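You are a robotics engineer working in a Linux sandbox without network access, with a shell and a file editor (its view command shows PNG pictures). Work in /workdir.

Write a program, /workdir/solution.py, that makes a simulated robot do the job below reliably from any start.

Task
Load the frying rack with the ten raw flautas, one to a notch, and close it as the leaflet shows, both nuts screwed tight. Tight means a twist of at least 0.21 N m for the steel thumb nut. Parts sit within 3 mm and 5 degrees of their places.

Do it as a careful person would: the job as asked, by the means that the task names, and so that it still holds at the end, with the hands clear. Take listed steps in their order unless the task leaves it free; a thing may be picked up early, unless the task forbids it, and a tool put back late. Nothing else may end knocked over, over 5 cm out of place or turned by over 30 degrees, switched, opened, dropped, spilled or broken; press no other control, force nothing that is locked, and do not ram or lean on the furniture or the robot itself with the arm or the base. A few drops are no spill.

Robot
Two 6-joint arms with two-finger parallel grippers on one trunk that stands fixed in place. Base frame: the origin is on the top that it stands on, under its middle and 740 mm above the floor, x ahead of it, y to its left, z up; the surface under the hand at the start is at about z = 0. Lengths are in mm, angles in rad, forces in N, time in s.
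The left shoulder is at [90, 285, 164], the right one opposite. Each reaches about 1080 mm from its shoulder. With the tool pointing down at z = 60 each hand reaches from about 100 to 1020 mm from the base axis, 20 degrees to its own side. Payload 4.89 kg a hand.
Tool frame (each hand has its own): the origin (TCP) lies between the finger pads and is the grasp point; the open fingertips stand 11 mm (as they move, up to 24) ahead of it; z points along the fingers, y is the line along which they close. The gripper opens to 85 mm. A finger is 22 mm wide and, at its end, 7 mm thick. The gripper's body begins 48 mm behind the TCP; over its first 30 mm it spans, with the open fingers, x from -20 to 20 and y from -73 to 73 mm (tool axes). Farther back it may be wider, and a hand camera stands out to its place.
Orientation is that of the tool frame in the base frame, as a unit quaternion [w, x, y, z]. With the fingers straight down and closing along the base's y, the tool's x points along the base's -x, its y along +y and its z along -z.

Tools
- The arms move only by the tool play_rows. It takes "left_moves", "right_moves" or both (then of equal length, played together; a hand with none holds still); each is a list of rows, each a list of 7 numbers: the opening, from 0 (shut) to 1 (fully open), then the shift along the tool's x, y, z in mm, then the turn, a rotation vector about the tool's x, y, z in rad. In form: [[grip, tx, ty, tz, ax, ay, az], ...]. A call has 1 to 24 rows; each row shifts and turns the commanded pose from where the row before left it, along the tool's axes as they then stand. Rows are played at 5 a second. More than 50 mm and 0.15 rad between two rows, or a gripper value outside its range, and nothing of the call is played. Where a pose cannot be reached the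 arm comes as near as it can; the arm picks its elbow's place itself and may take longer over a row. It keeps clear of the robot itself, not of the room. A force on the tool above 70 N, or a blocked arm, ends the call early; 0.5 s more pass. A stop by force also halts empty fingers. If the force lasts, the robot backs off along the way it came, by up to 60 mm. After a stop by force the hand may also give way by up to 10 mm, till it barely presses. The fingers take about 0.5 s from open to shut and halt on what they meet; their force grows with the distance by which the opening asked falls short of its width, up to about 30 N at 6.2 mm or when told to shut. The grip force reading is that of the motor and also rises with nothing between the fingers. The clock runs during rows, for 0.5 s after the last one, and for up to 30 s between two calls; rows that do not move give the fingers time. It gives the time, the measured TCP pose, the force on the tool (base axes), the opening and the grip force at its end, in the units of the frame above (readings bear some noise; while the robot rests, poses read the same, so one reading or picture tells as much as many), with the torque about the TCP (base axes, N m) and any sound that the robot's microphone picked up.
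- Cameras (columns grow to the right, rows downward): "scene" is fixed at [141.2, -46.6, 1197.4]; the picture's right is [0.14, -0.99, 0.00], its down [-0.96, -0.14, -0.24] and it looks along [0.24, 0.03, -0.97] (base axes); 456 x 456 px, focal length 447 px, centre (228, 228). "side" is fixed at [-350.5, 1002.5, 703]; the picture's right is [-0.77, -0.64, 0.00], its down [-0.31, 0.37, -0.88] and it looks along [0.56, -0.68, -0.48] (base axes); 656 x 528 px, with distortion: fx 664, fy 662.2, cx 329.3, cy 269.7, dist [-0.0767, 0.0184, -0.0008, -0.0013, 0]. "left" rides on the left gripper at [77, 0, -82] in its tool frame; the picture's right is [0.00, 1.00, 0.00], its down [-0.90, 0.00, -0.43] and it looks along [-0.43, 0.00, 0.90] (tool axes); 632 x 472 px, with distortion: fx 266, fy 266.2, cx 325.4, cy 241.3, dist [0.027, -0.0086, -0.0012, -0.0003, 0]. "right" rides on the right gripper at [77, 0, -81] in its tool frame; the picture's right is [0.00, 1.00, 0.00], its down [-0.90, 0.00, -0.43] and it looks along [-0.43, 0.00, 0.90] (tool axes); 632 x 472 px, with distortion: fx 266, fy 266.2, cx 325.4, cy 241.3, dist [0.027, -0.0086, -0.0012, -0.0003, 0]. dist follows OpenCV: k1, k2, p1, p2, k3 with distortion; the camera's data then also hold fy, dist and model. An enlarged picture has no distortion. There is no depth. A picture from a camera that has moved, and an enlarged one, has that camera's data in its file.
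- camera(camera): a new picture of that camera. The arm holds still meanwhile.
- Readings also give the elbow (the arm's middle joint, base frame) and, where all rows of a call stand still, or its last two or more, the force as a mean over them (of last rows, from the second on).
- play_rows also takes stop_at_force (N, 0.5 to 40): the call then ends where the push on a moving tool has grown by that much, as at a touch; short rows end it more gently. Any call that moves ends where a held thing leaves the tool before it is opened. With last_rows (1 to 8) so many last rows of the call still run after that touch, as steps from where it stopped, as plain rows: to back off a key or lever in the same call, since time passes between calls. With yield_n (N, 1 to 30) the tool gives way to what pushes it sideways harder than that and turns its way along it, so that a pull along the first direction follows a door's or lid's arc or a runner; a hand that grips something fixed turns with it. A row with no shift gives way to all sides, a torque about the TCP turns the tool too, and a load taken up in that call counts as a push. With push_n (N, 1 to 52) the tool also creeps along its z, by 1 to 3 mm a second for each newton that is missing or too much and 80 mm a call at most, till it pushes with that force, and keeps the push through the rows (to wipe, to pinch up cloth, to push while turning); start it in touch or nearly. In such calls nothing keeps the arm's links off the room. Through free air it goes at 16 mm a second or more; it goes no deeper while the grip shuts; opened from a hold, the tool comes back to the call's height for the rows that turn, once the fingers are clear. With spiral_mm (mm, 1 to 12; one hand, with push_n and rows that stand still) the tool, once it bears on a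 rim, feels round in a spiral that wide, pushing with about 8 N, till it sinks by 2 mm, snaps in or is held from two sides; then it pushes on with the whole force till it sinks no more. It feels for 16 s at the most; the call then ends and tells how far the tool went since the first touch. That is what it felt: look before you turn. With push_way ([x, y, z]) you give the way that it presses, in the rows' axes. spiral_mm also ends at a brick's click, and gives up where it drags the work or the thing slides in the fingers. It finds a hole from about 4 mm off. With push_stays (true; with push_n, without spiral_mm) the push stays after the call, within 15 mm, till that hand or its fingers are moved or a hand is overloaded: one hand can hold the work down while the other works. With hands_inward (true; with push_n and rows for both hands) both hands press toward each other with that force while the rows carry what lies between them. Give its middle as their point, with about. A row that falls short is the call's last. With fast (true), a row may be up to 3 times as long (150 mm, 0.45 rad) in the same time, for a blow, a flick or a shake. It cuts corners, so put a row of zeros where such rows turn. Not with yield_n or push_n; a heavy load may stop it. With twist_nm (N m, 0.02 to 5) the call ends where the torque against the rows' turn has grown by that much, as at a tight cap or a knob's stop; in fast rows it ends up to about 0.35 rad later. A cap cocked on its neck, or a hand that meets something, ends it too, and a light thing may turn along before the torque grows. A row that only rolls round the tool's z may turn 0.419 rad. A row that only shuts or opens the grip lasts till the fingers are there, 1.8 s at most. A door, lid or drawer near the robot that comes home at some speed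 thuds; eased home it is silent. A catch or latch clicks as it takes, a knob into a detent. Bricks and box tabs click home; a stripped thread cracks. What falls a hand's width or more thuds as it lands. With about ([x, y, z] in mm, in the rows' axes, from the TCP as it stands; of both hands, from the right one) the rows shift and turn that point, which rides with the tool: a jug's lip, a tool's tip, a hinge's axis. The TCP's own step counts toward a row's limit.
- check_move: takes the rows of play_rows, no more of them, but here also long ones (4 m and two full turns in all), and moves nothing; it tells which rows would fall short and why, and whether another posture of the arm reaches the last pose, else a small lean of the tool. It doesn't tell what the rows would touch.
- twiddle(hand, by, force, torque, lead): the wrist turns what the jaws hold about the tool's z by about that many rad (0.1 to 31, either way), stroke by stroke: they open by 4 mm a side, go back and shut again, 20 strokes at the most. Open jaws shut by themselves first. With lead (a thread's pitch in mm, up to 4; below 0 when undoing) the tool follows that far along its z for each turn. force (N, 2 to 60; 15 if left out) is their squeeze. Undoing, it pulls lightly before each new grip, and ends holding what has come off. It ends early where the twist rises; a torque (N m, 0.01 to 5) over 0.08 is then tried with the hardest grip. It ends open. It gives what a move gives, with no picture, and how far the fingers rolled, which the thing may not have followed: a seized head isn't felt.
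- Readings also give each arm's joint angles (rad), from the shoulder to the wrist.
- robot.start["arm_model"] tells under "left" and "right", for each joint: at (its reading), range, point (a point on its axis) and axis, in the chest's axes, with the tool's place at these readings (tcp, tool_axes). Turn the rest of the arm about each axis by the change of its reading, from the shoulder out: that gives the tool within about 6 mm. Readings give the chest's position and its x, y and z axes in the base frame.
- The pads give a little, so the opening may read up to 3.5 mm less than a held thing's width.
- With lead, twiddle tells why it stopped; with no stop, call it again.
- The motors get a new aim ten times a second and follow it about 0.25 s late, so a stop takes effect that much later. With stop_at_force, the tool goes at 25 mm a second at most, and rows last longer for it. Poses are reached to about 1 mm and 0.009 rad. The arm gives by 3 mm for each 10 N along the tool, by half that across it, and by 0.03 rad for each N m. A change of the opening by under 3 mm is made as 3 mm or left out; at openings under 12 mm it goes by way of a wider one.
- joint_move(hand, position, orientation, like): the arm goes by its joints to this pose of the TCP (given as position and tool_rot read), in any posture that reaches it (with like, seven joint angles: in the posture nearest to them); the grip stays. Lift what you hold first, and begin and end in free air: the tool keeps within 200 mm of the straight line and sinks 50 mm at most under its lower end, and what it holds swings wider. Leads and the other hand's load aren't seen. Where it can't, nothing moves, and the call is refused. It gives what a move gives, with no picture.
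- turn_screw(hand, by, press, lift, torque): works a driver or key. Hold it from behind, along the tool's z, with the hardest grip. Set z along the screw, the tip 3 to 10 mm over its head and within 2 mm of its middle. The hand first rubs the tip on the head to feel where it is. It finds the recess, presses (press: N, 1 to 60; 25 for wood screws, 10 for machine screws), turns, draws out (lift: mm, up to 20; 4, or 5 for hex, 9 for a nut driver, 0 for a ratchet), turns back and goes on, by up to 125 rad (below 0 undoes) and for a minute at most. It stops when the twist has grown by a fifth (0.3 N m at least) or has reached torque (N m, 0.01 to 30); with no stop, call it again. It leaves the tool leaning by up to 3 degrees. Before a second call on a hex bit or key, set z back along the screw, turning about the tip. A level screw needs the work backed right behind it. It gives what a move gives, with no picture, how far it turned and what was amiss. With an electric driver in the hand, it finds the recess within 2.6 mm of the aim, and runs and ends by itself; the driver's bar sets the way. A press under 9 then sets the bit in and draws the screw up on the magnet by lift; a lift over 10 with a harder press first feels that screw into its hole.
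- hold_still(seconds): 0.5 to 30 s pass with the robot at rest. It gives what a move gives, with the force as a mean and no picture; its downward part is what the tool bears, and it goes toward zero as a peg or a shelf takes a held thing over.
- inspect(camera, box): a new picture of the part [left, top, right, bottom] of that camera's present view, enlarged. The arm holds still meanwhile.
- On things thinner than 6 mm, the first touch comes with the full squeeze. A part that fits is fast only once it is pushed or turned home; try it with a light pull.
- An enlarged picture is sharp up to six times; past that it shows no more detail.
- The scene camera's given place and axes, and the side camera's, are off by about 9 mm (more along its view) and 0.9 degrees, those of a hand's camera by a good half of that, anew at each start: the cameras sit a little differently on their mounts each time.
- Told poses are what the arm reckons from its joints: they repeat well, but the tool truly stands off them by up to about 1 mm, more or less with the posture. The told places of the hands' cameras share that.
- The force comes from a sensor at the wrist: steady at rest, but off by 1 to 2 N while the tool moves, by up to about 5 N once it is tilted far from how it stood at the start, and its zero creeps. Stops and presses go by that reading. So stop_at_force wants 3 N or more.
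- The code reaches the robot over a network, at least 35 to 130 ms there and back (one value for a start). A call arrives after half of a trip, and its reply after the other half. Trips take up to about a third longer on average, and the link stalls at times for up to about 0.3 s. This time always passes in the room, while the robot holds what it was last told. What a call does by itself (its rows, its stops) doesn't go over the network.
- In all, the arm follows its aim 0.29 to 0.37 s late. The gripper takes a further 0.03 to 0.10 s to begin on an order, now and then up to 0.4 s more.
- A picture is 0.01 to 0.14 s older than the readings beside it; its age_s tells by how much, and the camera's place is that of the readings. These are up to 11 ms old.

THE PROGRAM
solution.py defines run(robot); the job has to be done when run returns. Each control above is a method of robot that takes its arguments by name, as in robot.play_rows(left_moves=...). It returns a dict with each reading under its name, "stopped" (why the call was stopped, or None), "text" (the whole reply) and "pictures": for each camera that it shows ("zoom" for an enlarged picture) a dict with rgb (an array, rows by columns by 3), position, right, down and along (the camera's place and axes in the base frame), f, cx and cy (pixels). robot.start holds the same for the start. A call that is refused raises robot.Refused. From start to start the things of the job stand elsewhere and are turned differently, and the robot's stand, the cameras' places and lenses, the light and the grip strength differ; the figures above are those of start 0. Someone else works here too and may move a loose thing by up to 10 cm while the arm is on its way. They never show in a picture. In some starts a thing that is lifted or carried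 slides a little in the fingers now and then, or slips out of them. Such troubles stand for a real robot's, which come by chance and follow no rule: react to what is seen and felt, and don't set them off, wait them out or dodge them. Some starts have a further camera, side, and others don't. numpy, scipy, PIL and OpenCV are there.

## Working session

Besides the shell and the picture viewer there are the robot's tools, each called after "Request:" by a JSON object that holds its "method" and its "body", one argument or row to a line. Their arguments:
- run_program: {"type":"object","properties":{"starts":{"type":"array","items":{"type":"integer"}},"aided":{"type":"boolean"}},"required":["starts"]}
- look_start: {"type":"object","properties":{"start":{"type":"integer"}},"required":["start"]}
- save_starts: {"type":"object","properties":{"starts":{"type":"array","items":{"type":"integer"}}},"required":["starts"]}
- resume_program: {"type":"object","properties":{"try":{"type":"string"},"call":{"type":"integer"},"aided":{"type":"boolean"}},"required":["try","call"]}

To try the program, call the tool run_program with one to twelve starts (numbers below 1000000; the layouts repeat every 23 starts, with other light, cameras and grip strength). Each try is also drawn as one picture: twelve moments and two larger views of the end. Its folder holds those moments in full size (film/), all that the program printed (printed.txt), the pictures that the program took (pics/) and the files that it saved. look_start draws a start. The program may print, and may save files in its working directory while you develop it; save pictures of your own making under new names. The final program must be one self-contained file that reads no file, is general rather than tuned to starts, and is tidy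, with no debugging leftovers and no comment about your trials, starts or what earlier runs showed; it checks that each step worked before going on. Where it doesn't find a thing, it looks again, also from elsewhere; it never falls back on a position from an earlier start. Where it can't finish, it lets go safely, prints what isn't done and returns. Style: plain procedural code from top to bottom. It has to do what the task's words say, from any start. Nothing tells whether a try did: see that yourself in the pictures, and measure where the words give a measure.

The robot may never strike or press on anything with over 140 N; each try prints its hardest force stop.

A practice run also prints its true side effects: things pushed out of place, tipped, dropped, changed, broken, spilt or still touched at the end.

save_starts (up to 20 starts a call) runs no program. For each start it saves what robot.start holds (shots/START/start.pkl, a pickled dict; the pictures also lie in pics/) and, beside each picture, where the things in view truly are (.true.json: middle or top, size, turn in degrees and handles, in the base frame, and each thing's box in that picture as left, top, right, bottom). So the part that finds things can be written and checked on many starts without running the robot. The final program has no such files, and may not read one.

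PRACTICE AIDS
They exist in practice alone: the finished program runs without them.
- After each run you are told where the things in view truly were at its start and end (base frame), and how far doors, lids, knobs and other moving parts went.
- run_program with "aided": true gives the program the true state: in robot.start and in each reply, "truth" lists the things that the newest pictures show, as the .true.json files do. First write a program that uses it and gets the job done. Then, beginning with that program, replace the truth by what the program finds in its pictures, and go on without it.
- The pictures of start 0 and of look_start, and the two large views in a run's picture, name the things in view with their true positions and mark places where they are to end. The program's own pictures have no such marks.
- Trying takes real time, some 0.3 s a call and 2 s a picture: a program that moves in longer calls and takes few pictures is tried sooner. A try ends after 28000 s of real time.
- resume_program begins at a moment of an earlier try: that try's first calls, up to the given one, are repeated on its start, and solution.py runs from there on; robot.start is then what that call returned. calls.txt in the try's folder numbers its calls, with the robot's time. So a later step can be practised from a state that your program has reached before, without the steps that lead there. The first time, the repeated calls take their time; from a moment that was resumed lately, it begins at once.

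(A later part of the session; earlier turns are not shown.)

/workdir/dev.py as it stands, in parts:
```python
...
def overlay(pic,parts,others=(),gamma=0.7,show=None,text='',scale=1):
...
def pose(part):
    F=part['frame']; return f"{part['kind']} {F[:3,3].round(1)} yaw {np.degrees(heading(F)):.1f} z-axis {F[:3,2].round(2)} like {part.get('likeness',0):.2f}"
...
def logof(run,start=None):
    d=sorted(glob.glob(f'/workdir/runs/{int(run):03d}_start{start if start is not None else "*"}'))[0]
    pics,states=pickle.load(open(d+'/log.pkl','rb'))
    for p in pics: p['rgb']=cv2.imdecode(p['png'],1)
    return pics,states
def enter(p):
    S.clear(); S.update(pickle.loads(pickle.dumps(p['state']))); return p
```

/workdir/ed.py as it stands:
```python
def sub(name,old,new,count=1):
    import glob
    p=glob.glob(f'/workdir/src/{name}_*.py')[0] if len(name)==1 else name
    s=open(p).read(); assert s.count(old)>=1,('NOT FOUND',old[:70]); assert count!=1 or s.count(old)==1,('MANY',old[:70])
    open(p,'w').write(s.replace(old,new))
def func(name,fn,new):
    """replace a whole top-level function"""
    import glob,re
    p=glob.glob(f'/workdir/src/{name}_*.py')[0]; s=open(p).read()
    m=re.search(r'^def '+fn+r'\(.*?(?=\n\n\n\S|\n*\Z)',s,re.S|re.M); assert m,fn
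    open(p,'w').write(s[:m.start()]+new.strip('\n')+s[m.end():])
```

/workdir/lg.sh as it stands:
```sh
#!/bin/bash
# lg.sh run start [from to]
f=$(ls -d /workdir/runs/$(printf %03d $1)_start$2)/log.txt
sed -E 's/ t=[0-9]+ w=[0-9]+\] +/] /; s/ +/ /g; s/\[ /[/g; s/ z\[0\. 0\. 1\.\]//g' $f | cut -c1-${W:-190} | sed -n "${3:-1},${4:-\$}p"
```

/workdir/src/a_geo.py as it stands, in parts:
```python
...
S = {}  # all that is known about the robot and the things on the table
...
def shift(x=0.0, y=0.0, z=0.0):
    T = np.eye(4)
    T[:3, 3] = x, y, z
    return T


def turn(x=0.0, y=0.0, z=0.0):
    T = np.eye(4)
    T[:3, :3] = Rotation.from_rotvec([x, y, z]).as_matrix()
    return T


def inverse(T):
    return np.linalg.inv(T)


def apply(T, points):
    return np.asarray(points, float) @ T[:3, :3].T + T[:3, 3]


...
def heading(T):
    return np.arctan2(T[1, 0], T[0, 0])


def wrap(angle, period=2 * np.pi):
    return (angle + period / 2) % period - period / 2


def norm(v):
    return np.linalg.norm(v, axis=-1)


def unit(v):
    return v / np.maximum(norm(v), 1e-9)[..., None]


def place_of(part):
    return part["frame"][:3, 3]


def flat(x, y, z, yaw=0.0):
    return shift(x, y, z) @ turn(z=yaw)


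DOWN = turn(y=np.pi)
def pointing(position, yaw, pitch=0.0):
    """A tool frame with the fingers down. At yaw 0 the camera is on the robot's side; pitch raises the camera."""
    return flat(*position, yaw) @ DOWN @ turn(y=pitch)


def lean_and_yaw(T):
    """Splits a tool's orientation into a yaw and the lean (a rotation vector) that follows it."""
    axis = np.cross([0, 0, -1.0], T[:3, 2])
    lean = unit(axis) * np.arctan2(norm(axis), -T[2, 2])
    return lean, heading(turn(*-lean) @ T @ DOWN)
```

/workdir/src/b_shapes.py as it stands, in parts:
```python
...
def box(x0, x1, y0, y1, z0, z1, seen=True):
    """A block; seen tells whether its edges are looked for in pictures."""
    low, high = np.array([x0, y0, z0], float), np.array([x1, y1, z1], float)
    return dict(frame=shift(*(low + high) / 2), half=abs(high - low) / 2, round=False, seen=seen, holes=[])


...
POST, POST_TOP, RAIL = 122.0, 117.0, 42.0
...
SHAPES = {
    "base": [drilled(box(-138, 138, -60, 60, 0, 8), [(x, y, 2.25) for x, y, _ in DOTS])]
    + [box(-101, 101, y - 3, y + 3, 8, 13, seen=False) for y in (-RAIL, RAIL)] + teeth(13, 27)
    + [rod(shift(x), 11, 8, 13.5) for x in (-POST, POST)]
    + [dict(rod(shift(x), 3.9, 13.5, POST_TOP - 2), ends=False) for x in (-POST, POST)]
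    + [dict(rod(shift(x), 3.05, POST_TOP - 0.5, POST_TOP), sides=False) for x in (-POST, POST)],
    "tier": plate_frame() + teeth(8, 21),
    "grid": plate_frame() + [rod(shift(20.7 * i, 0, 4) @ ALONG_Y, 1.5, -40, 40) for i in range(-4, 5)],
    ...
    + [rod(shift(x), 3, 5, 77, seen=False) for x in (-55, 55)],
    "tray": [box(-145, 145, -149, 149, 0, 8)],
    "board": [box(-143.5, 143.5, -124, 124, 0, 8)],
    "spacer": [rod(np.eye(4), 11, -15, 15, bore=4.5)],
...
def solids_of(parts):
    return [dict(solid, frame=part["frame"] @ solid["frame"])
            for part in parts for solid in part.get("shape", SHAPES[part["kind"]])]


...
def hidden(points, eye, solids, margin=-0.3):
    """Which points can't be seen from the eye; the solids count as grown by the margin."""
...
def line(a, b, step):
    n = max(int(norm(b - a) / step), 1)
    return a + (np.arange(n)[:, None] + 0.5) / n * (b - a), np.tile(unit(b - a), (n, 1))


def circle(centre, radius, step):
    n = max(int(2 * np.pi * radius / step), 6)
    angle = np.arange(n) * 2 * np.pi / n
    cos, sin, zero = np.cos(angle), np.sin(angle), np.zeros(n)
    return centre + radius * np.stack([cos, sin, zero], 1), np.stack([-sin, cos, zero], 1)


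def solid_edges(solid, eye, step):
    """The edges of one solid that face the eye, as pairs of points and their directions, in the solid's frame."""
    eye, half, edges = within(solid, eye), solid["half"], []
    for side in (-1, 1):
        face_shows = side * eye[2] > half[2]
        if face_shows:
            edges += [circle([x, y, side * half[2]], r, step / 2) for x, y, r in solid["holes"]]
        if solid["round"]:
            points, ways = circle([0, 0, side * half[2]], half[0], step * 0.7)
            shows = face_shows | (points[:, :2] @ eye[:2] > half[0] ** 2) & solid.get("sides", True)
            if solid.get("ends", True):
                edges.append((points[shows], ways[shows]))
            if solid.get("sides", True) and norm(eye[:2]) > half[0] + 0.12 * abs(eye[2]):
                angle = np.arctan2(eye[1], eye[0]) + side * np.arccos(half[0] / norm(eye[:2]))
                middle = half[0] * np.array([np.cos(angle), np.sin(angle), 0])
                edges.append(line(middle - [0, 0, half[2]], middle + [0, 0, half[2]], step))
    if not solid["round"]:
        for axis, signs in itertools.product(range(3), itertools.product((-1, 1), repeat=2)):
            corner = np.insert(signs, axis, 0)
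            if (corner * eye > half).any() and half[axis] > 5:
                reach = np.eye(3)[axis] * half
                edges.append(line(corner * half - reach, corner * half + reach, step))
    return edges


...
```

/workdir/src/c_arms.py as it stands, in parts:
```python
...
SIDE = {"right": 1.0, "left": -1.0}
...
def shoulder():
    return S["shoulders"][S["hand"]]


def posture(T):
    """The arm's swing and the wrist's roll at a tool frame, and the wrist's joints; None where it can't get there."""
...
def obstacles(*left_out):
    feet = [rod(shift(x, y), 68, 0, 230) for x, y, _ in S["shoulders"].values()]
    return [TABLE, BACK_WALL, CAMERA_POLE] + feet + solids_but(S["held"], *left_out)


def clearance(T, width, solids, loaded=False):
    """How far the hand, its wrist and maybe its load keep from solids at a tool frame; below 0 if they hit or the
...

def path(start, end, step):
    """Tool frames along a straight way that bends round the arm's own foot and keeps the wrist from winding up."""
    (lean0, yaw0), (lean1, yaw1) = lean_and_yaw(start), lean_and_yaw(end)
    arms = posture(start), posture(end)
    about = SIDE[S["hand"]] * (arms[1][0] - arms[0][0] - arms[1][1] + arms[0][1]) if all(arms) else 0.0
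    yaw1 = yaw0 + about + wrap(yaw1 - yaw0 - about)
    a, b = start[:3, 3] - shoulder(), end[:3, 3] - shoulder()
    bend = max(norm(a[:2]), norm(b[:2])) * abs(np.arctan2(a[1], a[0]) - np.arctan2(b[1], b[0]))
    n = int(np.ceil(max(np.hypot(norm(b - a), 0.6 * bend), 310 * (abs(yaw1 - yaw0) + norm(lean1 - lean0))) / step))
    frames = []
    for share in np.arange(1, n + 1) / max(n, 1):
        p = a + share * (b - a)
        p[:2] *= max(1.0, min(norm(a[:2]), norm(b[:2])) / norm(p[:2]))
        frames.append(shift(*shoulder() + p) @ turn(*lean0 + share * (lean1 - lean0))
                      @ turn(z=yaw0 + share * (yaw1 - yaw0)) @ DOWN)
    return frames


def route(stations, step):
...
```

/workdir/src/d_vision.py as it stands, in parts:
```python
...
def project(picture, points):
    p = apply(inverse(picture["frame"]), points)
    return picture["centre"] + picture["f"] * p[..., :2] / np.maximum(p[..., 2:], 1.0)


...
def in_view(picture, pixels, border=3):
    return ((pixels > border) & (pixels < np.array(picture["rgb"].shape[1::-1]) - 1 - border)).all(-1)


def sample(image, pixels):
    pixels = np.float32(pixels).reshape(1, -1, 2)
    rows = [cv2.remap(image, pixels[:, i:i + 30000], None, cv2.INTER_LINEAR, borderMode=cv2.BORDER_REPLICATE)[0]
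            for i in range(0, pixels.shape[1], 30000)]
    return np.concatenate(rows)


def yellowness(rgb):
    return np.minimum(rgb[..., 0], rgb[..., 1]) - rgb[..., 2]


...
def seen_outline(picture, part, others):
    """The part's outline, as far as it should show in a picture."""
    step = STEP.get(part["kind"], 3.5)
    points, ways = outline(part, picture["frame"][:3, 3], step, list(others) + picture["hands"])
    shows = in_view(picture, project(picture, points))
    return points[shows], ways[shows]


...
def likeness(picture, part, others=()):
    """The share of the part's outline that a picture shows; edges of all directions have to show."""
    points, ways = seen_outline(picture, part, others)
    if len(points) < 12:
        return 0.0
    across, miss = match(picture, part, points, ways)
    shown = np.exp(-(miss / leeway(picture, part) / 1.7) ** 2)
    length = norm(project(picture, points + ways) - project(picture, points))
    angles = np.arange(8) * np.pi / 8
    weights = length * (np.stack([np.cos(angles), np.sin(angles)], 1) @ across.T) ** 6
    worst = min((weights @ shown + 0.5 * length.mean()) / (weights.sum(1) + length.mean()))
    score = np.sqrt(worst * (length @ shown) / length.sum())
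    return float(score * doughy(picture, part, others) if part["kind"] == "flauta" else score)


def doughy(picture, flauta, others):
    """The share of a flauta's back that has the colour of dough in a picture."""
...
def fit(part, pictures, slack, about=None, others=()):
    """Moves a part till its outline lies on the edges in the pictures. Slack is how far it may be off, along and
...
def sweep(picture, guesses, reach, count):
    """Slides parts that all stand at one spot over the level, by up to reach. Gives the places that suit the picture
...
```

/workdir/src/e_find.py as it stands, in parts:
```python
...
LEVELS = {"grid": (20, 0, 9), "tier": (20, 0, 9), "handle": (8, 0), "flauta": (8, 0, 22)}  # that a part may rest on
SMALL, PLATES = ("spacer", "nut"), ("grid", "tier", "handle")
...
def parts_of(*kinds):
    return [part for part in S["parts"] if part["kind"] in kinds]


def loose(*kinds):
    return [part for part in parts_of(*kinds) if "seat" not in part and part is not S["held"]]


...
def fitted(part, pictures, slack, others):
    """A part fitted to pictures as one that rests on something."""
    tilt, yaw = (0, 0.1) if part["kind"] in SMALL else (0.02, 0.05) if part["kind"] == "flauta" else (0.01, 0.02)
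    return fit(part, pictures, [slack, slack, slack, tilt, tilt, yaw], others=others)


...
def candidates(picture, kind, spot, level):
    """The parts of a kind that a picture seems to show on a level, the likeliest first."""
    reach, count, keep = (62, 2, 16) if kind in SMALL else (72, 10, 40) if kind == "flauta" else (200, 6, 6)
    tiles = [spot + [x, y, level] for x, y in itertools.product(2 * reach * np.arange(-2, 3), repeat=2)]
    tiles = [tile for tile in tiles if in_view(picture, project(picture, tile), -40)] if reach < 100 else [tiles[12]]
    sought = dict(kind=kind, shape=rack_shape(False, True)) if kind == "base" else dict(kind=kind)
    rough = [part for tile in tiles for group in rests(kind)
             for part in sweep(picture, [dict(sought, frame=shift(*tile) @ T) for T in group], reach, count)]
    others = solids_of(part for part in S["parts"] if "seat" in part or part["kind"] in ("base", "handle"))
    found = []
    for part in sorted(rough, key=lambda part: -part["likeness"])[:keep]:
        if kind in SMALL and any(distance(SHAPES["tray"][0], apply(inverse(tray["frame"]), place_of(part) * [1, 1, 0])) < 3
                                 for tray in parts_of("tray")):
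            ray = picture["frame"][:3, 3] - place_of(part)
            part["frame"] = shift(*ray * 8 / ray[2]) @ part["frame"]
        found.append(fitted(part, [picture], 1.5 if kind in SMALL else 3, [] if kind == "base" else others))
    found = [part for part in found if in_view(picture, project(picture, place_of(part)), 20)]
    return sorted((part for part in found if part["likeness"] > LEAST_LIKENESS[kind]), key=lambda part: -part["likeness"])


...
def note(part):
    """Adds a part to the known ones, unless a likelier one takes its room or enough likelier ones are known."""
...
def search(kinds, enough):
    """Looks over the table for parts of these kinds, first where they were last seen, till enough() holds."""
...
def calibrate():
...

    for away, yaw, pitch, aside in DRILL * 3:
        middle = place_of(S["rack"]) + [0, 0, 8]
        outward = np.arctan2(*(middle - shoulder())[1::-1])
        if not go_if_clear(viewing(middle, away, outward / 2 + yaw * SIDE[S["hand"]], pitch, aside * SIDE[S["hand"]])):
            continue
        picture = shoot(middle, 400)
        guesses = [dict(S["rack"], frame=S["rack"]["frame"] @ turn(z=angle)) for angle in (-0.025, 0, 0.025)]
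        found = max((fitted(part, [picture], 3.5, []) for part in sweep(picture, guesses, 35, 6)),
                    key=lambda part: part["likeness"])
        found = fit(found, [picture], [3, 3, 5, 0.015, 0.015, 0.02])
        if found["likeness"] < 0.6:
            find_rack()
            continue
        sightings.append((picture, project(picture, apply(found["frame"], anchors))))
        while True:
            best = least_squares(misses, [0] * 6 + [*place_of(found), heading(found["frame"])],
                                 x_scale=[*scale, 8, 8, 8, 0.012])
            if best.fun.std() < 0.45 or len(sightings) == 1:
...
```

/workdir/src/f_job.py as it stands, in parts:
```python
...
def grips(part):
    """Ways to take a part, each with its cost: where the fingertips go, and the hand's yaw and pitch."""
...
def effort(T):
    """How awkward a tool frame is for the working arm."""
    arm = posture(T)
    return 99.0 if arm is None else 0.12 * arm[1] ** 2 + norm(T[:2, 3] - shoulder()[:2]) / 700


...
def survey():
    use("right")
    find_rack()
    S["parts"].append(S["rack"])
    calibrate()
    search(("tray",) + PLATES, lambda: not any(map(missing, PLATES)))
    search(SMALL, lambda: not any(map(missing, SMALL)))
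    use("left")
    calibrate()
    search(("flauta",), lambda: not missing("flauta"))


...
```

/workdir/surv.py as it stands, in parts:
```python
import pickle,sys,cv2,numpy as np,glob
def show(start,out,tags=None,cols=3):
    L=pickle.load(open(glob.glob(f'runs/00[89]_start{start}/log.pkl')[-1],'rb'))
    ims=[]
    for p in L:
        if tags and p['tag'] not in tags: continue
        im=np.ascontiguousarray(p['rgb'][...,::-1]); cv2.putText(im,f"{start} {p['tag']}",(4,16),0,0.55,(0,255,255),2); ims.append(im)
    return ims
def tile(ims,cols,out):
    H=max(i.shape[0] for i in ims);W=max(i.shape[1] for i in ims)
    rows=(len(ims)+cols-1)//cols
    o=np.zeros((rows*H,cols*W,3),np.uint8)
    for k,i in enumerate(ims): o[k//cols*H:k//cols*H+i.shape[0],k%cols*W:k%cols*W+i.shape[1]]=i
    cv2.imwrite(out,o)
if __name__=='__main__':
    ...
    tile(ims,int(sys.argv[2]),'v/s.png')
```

View /workdir/v/s.png

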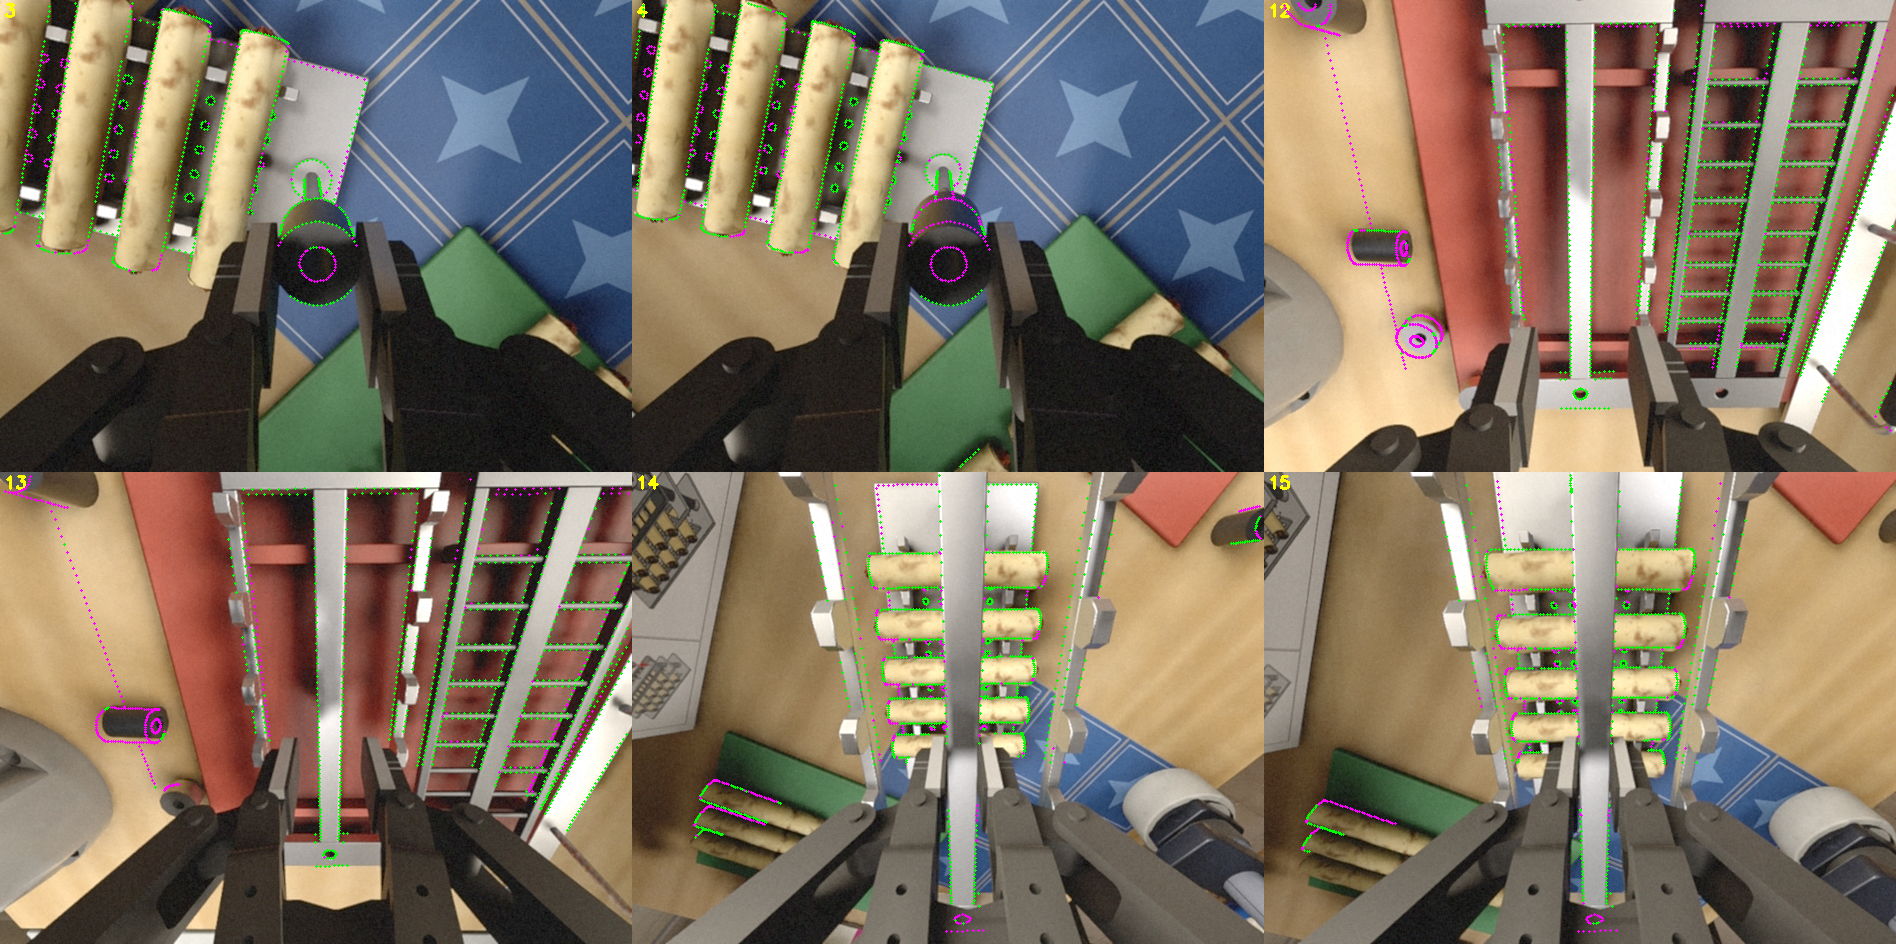

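```bash
cd /workdir && cat > /tmp/a.py <<'E'
exec(open('/workdir/dev.py').read())
pics,states=logof(14,0); ims=[]
for n in (13,14):
    p=enter(pics[n]); T=[q for q in S['parts'] if q['kind']=='tier'][0]
    im=overlay(p,[],scale=3,gamma=0.8)
    pts,w=seen_outline(p,dict(T,shape=[dict(s,seen=True) for s in SHAPES['tier']]),[])
    for q in project(p,pts): cv2.circle(im,tuple(int(round(v)) for v in (q+0.5)*3-0.5),1,(0,255,0),-1)
    ims.append(im[:1100,480:1480])
tile(ims,2,'v/s.png')
E
python3 /tmp/a.py
```

```text
(no output)
```

View /workdir/v/s.png

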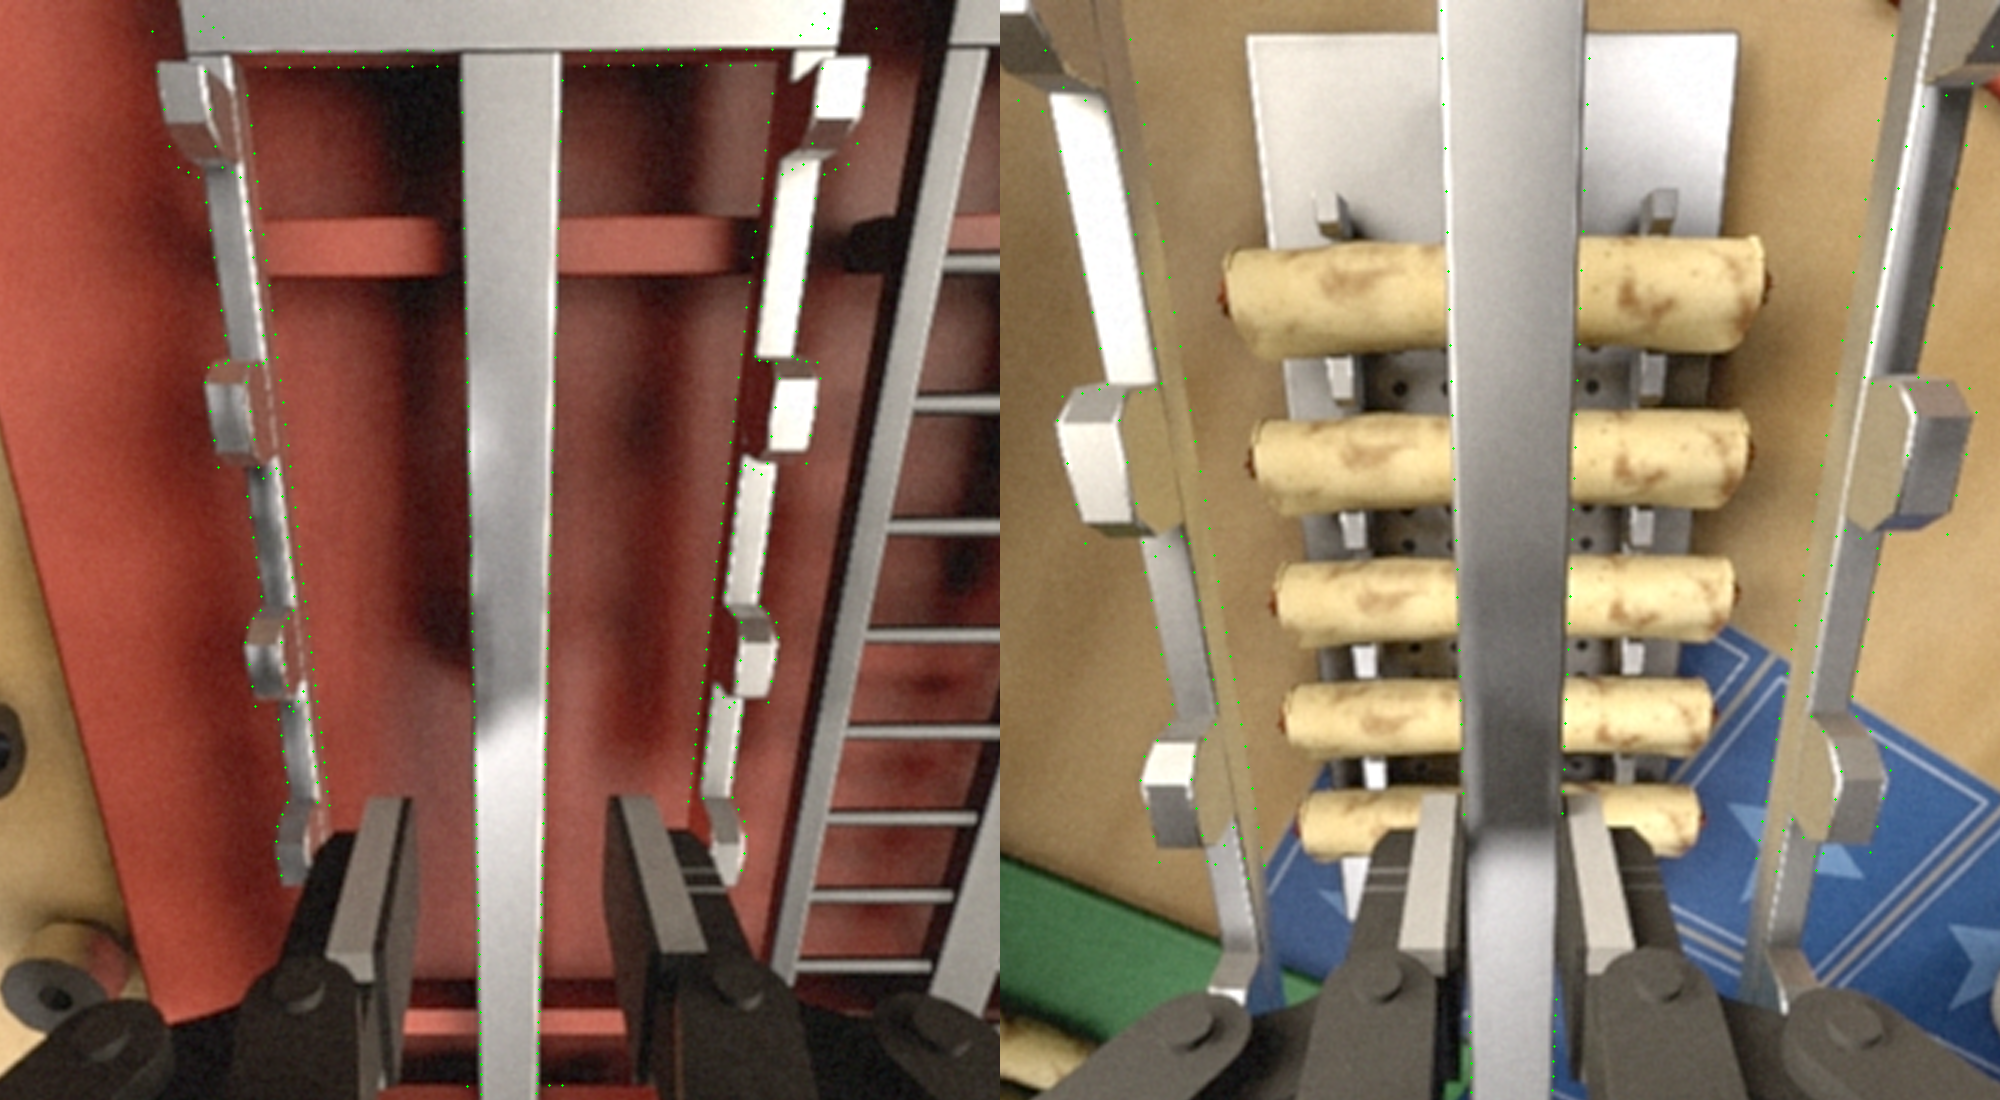

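```bash
cd /workdir && cat >> dev.py <<'E'
def ortho(p,F,u0,u1,v0,v1,res,grid=10,gamma=0.8):
    """rectify onto the x-y plane of frame F (x to the right, y up)"""
    X,Y=np.meshgrid(np.arange(u0,u1,res),np.arange(v1,v0,-res))
    uv=project(p,apply(F,np.stack([X,Y,0*X],-1).reshape(-1,3))).reshape(*X.shape,2).astype(np.float32)
    im=cv2.remap(np.ascontiguousarray((255*(p['rgb'][...,::-1]/255.)**gamma).astype(np.uint8)),uv[...,0],uv[...,1],cv2.INTER_CUBIC)
    for x in np.arange(np.ceil(u0/grid)*grid,u1,grid):
        for y in np.arange(np.ceil(v0/grid)*grid,v1,grid): cv2.circle(im,(int(round((x-u0)/res)),int(round((v1-y)/res))),1,(0,255,0),-1)
        if round(x/grid)%2==0: cv2.putText(im,'%d'%x,(int((x-u0)/res)-8,12),0,0.4,(0,255,255),1)
    for y in np.arange(np.ceil(v0/grid)*grid,v1,grid):
        if round(y/grid)%2==0: cv2.putText(im,'%d'%y,(0,int((v1-y)/res)+4),0,0.4,(0,255,255),1)
    return im
E
cat > /tmp/a.py <<'E'
exec(open('/workdir/dev.py').read())
pics,states=logof(14,0); ims=[]
p=enter(pics[14]); F=p['tool']@shift(0.27,0,21.05)@turn(x=np.pi)
for y in (39,-39): ims.append(ortho(p,F@shift(y=y)@turn(x=np.pi/2),-30,110,-4,28,0.09,5))
p=enter(pics[13]); T=[q for q in S['parts'] if q['kind']=='tier'][0]; F=flat(*place_of(T),heading(T['frame']))
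ims.append(ortho(p,F@shift(y=-39)@turn(x=np.pi/2),-130,10,-4,28,0.09,5))
tile(ims,1,'v/s.png')
pics,states=logof(11,0); p=enter(pics[7])
a=ortho(p,flat(369,-349,8),-180,180,-180,180,0.45,20); b=ortho(p,flat(369,-349,20),-180,180,-180,180,0.45,20)
tile([a,b],2,'v/m.png')
E
python3 /tmp/a.py
```

```text
(no output)
```

View /workdir/v/s.png

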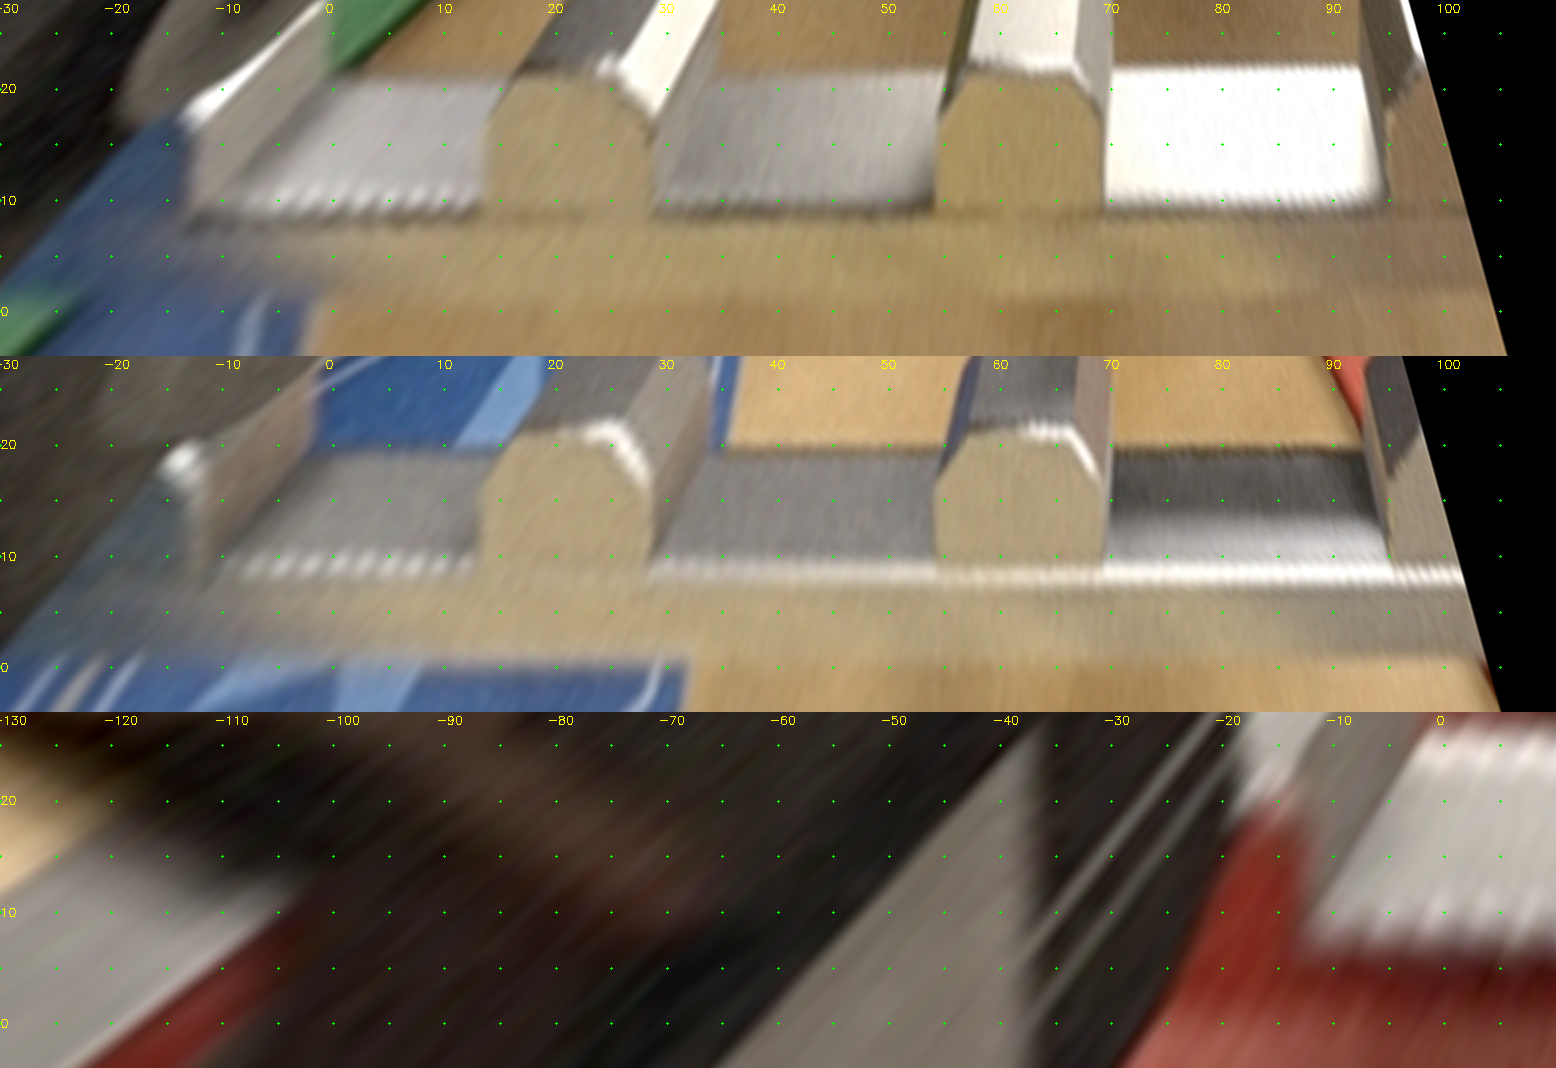

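View /workdir/v/m.png

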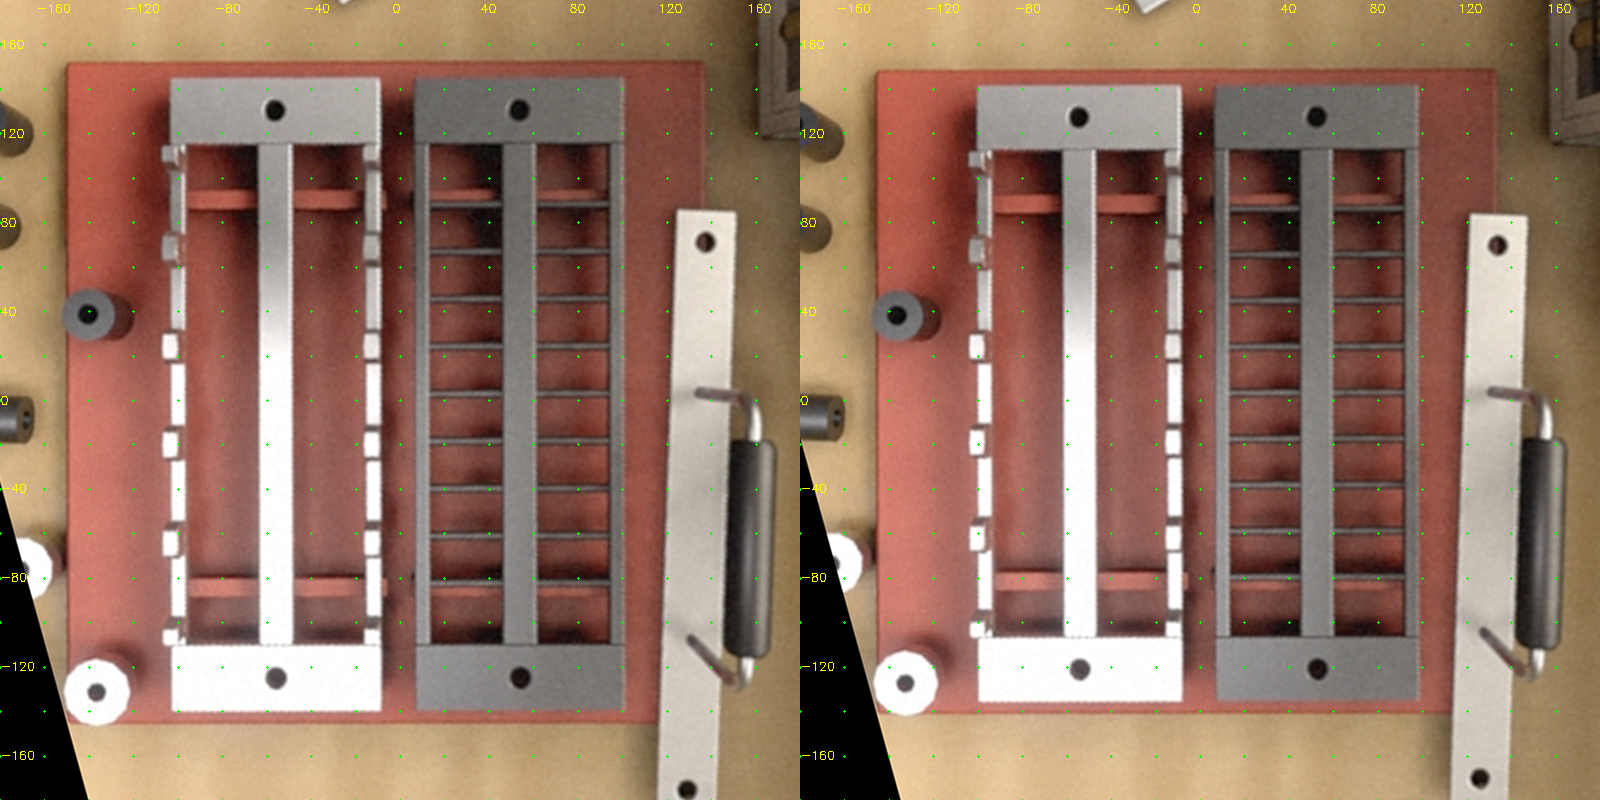

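```bash
cd /workdir && python3 - <<'E'
from ed import *
func('b','teeth','''
def teeth(z0, z1, seen):
    """The teeth between the notches: blocks with narrower tops, of which only the upper faces are looked for."""
    spans = [(x - 7.5, x + 7.5, 3) for x in (-60.75, -20.25, 20.25, 60.75)] + [(-106, -93.75, 2), (93.75, 106, 2)]
    blocks = [box(x0, x1, y - 3, y + 3, z0, z1 - 4.5, seen=False) for x0, x1, _ in spans for y in (-RAIL, RAIL)]
    return blocks + [dict(box(x0 + cut, x1 - cut, y - 3, y + 3, z1 - 4.5, z1, seen and cut == 3), sides=False)
                     for x0, x1, cut in spans for y in (-RAIL, RAIL)]
''')
sub('b','teeth(13, 27)','teeth(13, 27, False)')
sub('b','teeth(8, 21)','teeth(8, 21, True)')
sub('b','''            if (corner * eye > half).any() and half[axis] > 5:''','''            if (corner * eye > half).any() and half[axis] > 5 if solid.get("sides", True) else corner[2] > 0:''')
sub('b','''"tray": [box(-145, 145, -149, 149, 0, 8)],
    "board": [box(-143.5, 143.5, -124, 124, 0, 8)],''','''"tray": [box(-143.5, 143.5, -148.5, 148.5, 0, 8)]
    + [dict(box(-105, 105, y - 4, y + 4, 8, 20), sides=False) for y in (-84.5, 84.5)],''')
sub('b','''    n = max(int(norm(b - a) / step), 1)''','''    n = max(int(norm(b - a) / step), 3)''')
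sub('d','''    return float(score * doughy(picture, part, others) if part["kind"] == "flauta" else score)''',
'''    return float(score * coloured(picture, part, others) if part["kind"] in ("flauta", "tray") else score)''')
func('d','doughy','''
def coloured(picture, part, others):
    """The share of a flauta's back that has the colour of dough in a picture, or of the tray's top that is red."""
    eye = picture["frame"][:3, 3]
    if part["kind"] == "flauta":
        points = apply(part["frame"], [[x, 0, 0] for x in range(-60, 61, 4)])
        points = points + 12 * unit(eye - points)
    else:
        points = apply(part["frame"], [[x, y, 8] for x in range(-135, 136, 15) for y in range(-140, 141, 20)])
    points = points[~hidden(points, eye, list(others) + picture["hands"], 0.5) & in_view(picture, project(picture, points))]
    if not len(points):
        return 0.0
    colours = sample(np.float32(picture["rgb"]), project(picture, points))
    red, green, _ = colours.T
    return np.mean((yellowness(colours) > 0.1 * red) & (red > 0.97 * green) if part["kind"] == "flauta" else red > 1.45 * green)
''')
sub('e','''    others = solids_of(part for part in S["parts"] if "seat" in part or part["kind"] in ("base", "handle"))''',
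'''    covers = ("base", "handle") if kind in PLATES else ("base",) + PLATES
    others = solids_of(part for part in S["parts"] if "seat" in part or part["kind"] in covers and part["kind"] != kind)''')
sub('f','search(("tray",) + PLATES,','search(PLATES + ("tray",),')
sub('e','''(0.02, 0.05) if part["kind"] == "flauta" else (0.01, 0.02)''','''(0.02, 0.05) if part["kind"] == "flauta" else (0, 0.02)''')
sub('e','''        found = max((fitted(part, [picture], 3.5, []) for part in sweep(picture, guesses, 35, 6)),
                    key=lambda part: part["likeness"])
        found = fit(found, [picture], [3, 3, 5, 0.015, 0.015, 0.02])''','''        slack = [3, 3, 5, 0.015, 0.015, 0.02]
        found = max((fit(part, [picture], slack) for part in sweep(picture, guesses, 35, 6)), key=lambda part: part["likeness"])
        found = fit(found, [picture], slack)''')
sub('e','''        found.append(fitted(part, [picture], 1.5 if kind in SMALL else 3, [] if kind == "base" else others))''',
'''        found.append(fitted(part, [picture], 1.5 if kind in SMALL else 4, [] if kind == "base" else others))''')
func('c','path','''
def path(start, end, step):
    """Tool frames along a straight way that bends round the arm's own foot and keeps the wrist from winding up."""
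    (lean0, yaw0), (lean1, yaw1) = lean_and_yaw(start), lean_and_yaw(end)
    arms = posture(start), posture(end)
    about = SIDE[S["hand"]] * (arms[1][0] - arms[0][0] - arms[1][1] + arms[0][1]) if all(arms) else 0.0
    yaw1 = yaw0 + about + wrap(yaw1 - yaw0 - about)
    a, b = start[:3, 3] - shoulder(), end[:3, 3] - shoulder()

    def point(share):
        p = a + share * (b - a)
        return shoulder() + p * np.append([max(1.0, min(norm(a[:2]), norm(b[:2])) / norm(p[:2]))] * 2, 1)

    length = 20 * norm(np.diff([point(share) for share in np.linspace(0, 1, 21)], axis=0)).max()
    n = int(np.ceil(max(length, 320 * np.hypot(yaw1 - yaw0, norm(lean1 - lean0)) * (1 + norm(lean0) / 3)) / step - 0.01))
    return [shift(*point(share)) @ turn(*lean0 + share * (lean1 - lean0)) @ turn(z=yaw0 + share * (yaw1 - yaw0)) @ DOWN
            for share in np.arange(1, n + 1) / max(n, 1)]
''')
E
./lg.sh 14 0 | grep -B3 -A1 "held thing left" | cut -c1-150
cat > /tmp/a.py <<'E'
exec(open('/workdir/dev.py').read())
pics,states=logof(11,0); p=enter(pics[7])
for k in ('grid','tier','handle','tray'):
    t=time.time(); c=candidates(p,k,np.array([380,-330,0.]),LEVELS.get(k,(0,))[0]); print([pose(q) for q in c[:3]],time.time()-t)
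    for q in c: note(q)
tray=parts_of('tray')[0]
pics,states=logof(14,0)
for n in (14,15,17,18):
    p=enter(pics[n]); H=S['held']; H['frame']=p['tool']@shift(0.27,0,21.05)@turn(x=np.pi)
    for sl in (0.15,1,4):
        f=fit(H,[p],[sl,.15,sl,.002,sl/50,.002],about=p['tool']@shift(z=18)); h=inverse(p['tool'])@f['frame']; print(n,sl,h[:3,3],(h[:3,2]*1000).round(),round(f['likeness'],2))
S.clear(); S.update(states[445]); S['hand']='right'
parts_of('tray')[0]['frame']=tray['frame']
sp=loose('spacer')[0]; sp['frame'][2,3]=10.5; print(pose(sp))
for cost,tip,yaw,pitch in grips(sp):
    g=pointing(tip,yaw,pitch)@shift(z=-24); print(round(cost,1),round(yaw,2),pitch,round(effort(g),1),[round(clearance(g@shift(z=-b),38,obstacles(sp)),1) for b in (0,25,60,130)])
E
python3 /tmp/a.py
```

```text
[368] feel -> False at [463.5 347. 76.7] F[0.1 0.3 -0.3] w36.7 g0.1 err[-0.38 0.04 0.53]
[369] feel -> False at [453.4 346.4 38.8] F[1. 0.6 -0.1] w36.7 g0.0 err[-0.08 -0.31 1.25]
[370] set_opening -> 21.7 None at [453.4 346.3 38.9] F[0.7 0.8 0. ] w23.5 g6.7
[371] STOP stopped in row 4 (left hand): the held thing left the tool; the commanded pose is now the measured one [465.7 347. 100. ] [0.6 0.5 -0.4]
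[371] back_off
['grid [ 421.  -345.4   19.2] yaw 90.1 z-axis [0. 0. 1.] like 0.84', 'grid [ 421.2 -366.1   18.4] yaw 90.1 z-axis [0. 0. 1.] like 0.64', 'grid [ 421.1 -324.8   18.6] yaw 90.1 z-axis [0. 0. 1.] like 0.63'] 1.7062921524047852
['tier [ 315.8 -345.5   20.4] yaw 90.1 z-axis [0. 0. 1.] like 0.79', 'tier [ 421.  -345.3   19.7] yaw 90.1 z-axis [0. 0. 1.] like 0.66'] 1.774646282196045
['handle [ 501.2 -400.3    7.9] yaw 88.1 z-axis [0. 0. 1.] like 0.66'] 0.3980386257171631
['tray [ 362.6 -345.3    2.3] yaw 0.1 z-axis [0. 0. 1.] like 0.67', 'tray [ 364.2 -345.3    2.2] yaw 0.1 z-axis [0. 0. 1.] like 0.67', 'tray [ 326.1 -345.4    2.4] yaw 0.1 z-axis [0. 0. 1.] like 0.50'] 0.758223295211792
14 0.15 [ 0.4  -0.08 21.1 ] [   -1.     0. -1000.] 0.51
14 1 [ 0.77 -0.08 21.12] [   -3.     0. -1000.] 0.56
14 4 [ 1.22 -0.06 22.02] [  -21.    -0. -1000.] 0.48
15 0.15 [ 0.38 -0.1  21.1 ] [   -0.    -0. -1000.] 0.54
15 1 [ 0.72 -0.08 21.12] [   -2.     0. -1000.] 0.56
15 4 [ 1.06 -0.06 22.03] [  -20.     0. -1000.] 0.51
17 0.15 [ 0.41 -0.1  21.11] [   -1.     0. -1000.] 0.51
17 1 [ 0.74 -0.09 21.11] [   -3.     0. -1000.] 0.55
17 4 [ 1.18 -0.07 22.01] [  -21.    -0. -1000.] 0.49
18 0.15 [ 0.4  -0.08 21.14] [   -1.    -0. -1000.] 0.49
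18 1 [ 0.82 -0.07 21.29] [   -6.     0. -1000.] 0.55
18 4 [ 1.15 -0.07 22.02] [  -21.    -0. -1000.] 0.48
spacer [ 186.4 -356.5   10.5] yaw -2.3 z-axis [ 1.   -0.04  0.  ] like 0.71
3.4 -0.04 0.9 0.2 [np.float64(3.2), np.float64(11.4), 30.0, 30.0]
3.2 -0.04 -0.66 99.0 [-99.0, -99.0, -99.0, -99.0]
3.5 -0.04 1 0.2 [np.float64(3.1), np.float64(9.2), np.float64(25.2), 30.0]
6 -0.04 0 99.0 [-99.0, -99.0, -99.0, -99.0]
6.3 -0.04 0.3 99.0 [-99.0, np.float64(9.6), np.float64(18.1), 30.0]
6.5 -0.04 0.5 0.2 [np.float64(3.8), np.float64(18.0), 30.0, 30.0]
6.7 -0.04 0.7 0.2 [np.float64(3.5), np.float64(15.3), 30.0, 30.0]
6.3 -0.04 -0.3 99.0 [-99.0, -99.0, -99.0, -99.0]
6.5 -0.04 -0.5 99.0 [-99.0, -99.0, -99.0, -99.0]
3.4 3.1 0.9 99.0 [-99.0, -99.0, -99.0, np.float64(-56.0)]
3.2 3.1 -0.66 99.0 [-99.0, -99.0, -99.0, -99.0]
3.5 3.1 1 99.0 [-99.0, -99.0, -99.0, np.float64(-49.8)]
6 3.1 0 99.0 [-99.0, -99.0, -99.0, -99.0]
6.3 3.1 0.3 99.0 [-99.0, -99.0, -99.0, -99.0]
6.5 3.1 0.5 99.0 [-99.0, -99.0, -99.0, -99.0]
6.7 3.1 0.7 99.0 [-99.0, -99.0, -99.0, -99.0]
6.3 3.1 -0.3 99.0 [-99.0, np.float64(18.6), 30.0, 30.0]
6.5 3.1 -0.5 1.2 [np.float64(3.8), np.float64(18.0), 30.0, -99.0]
```

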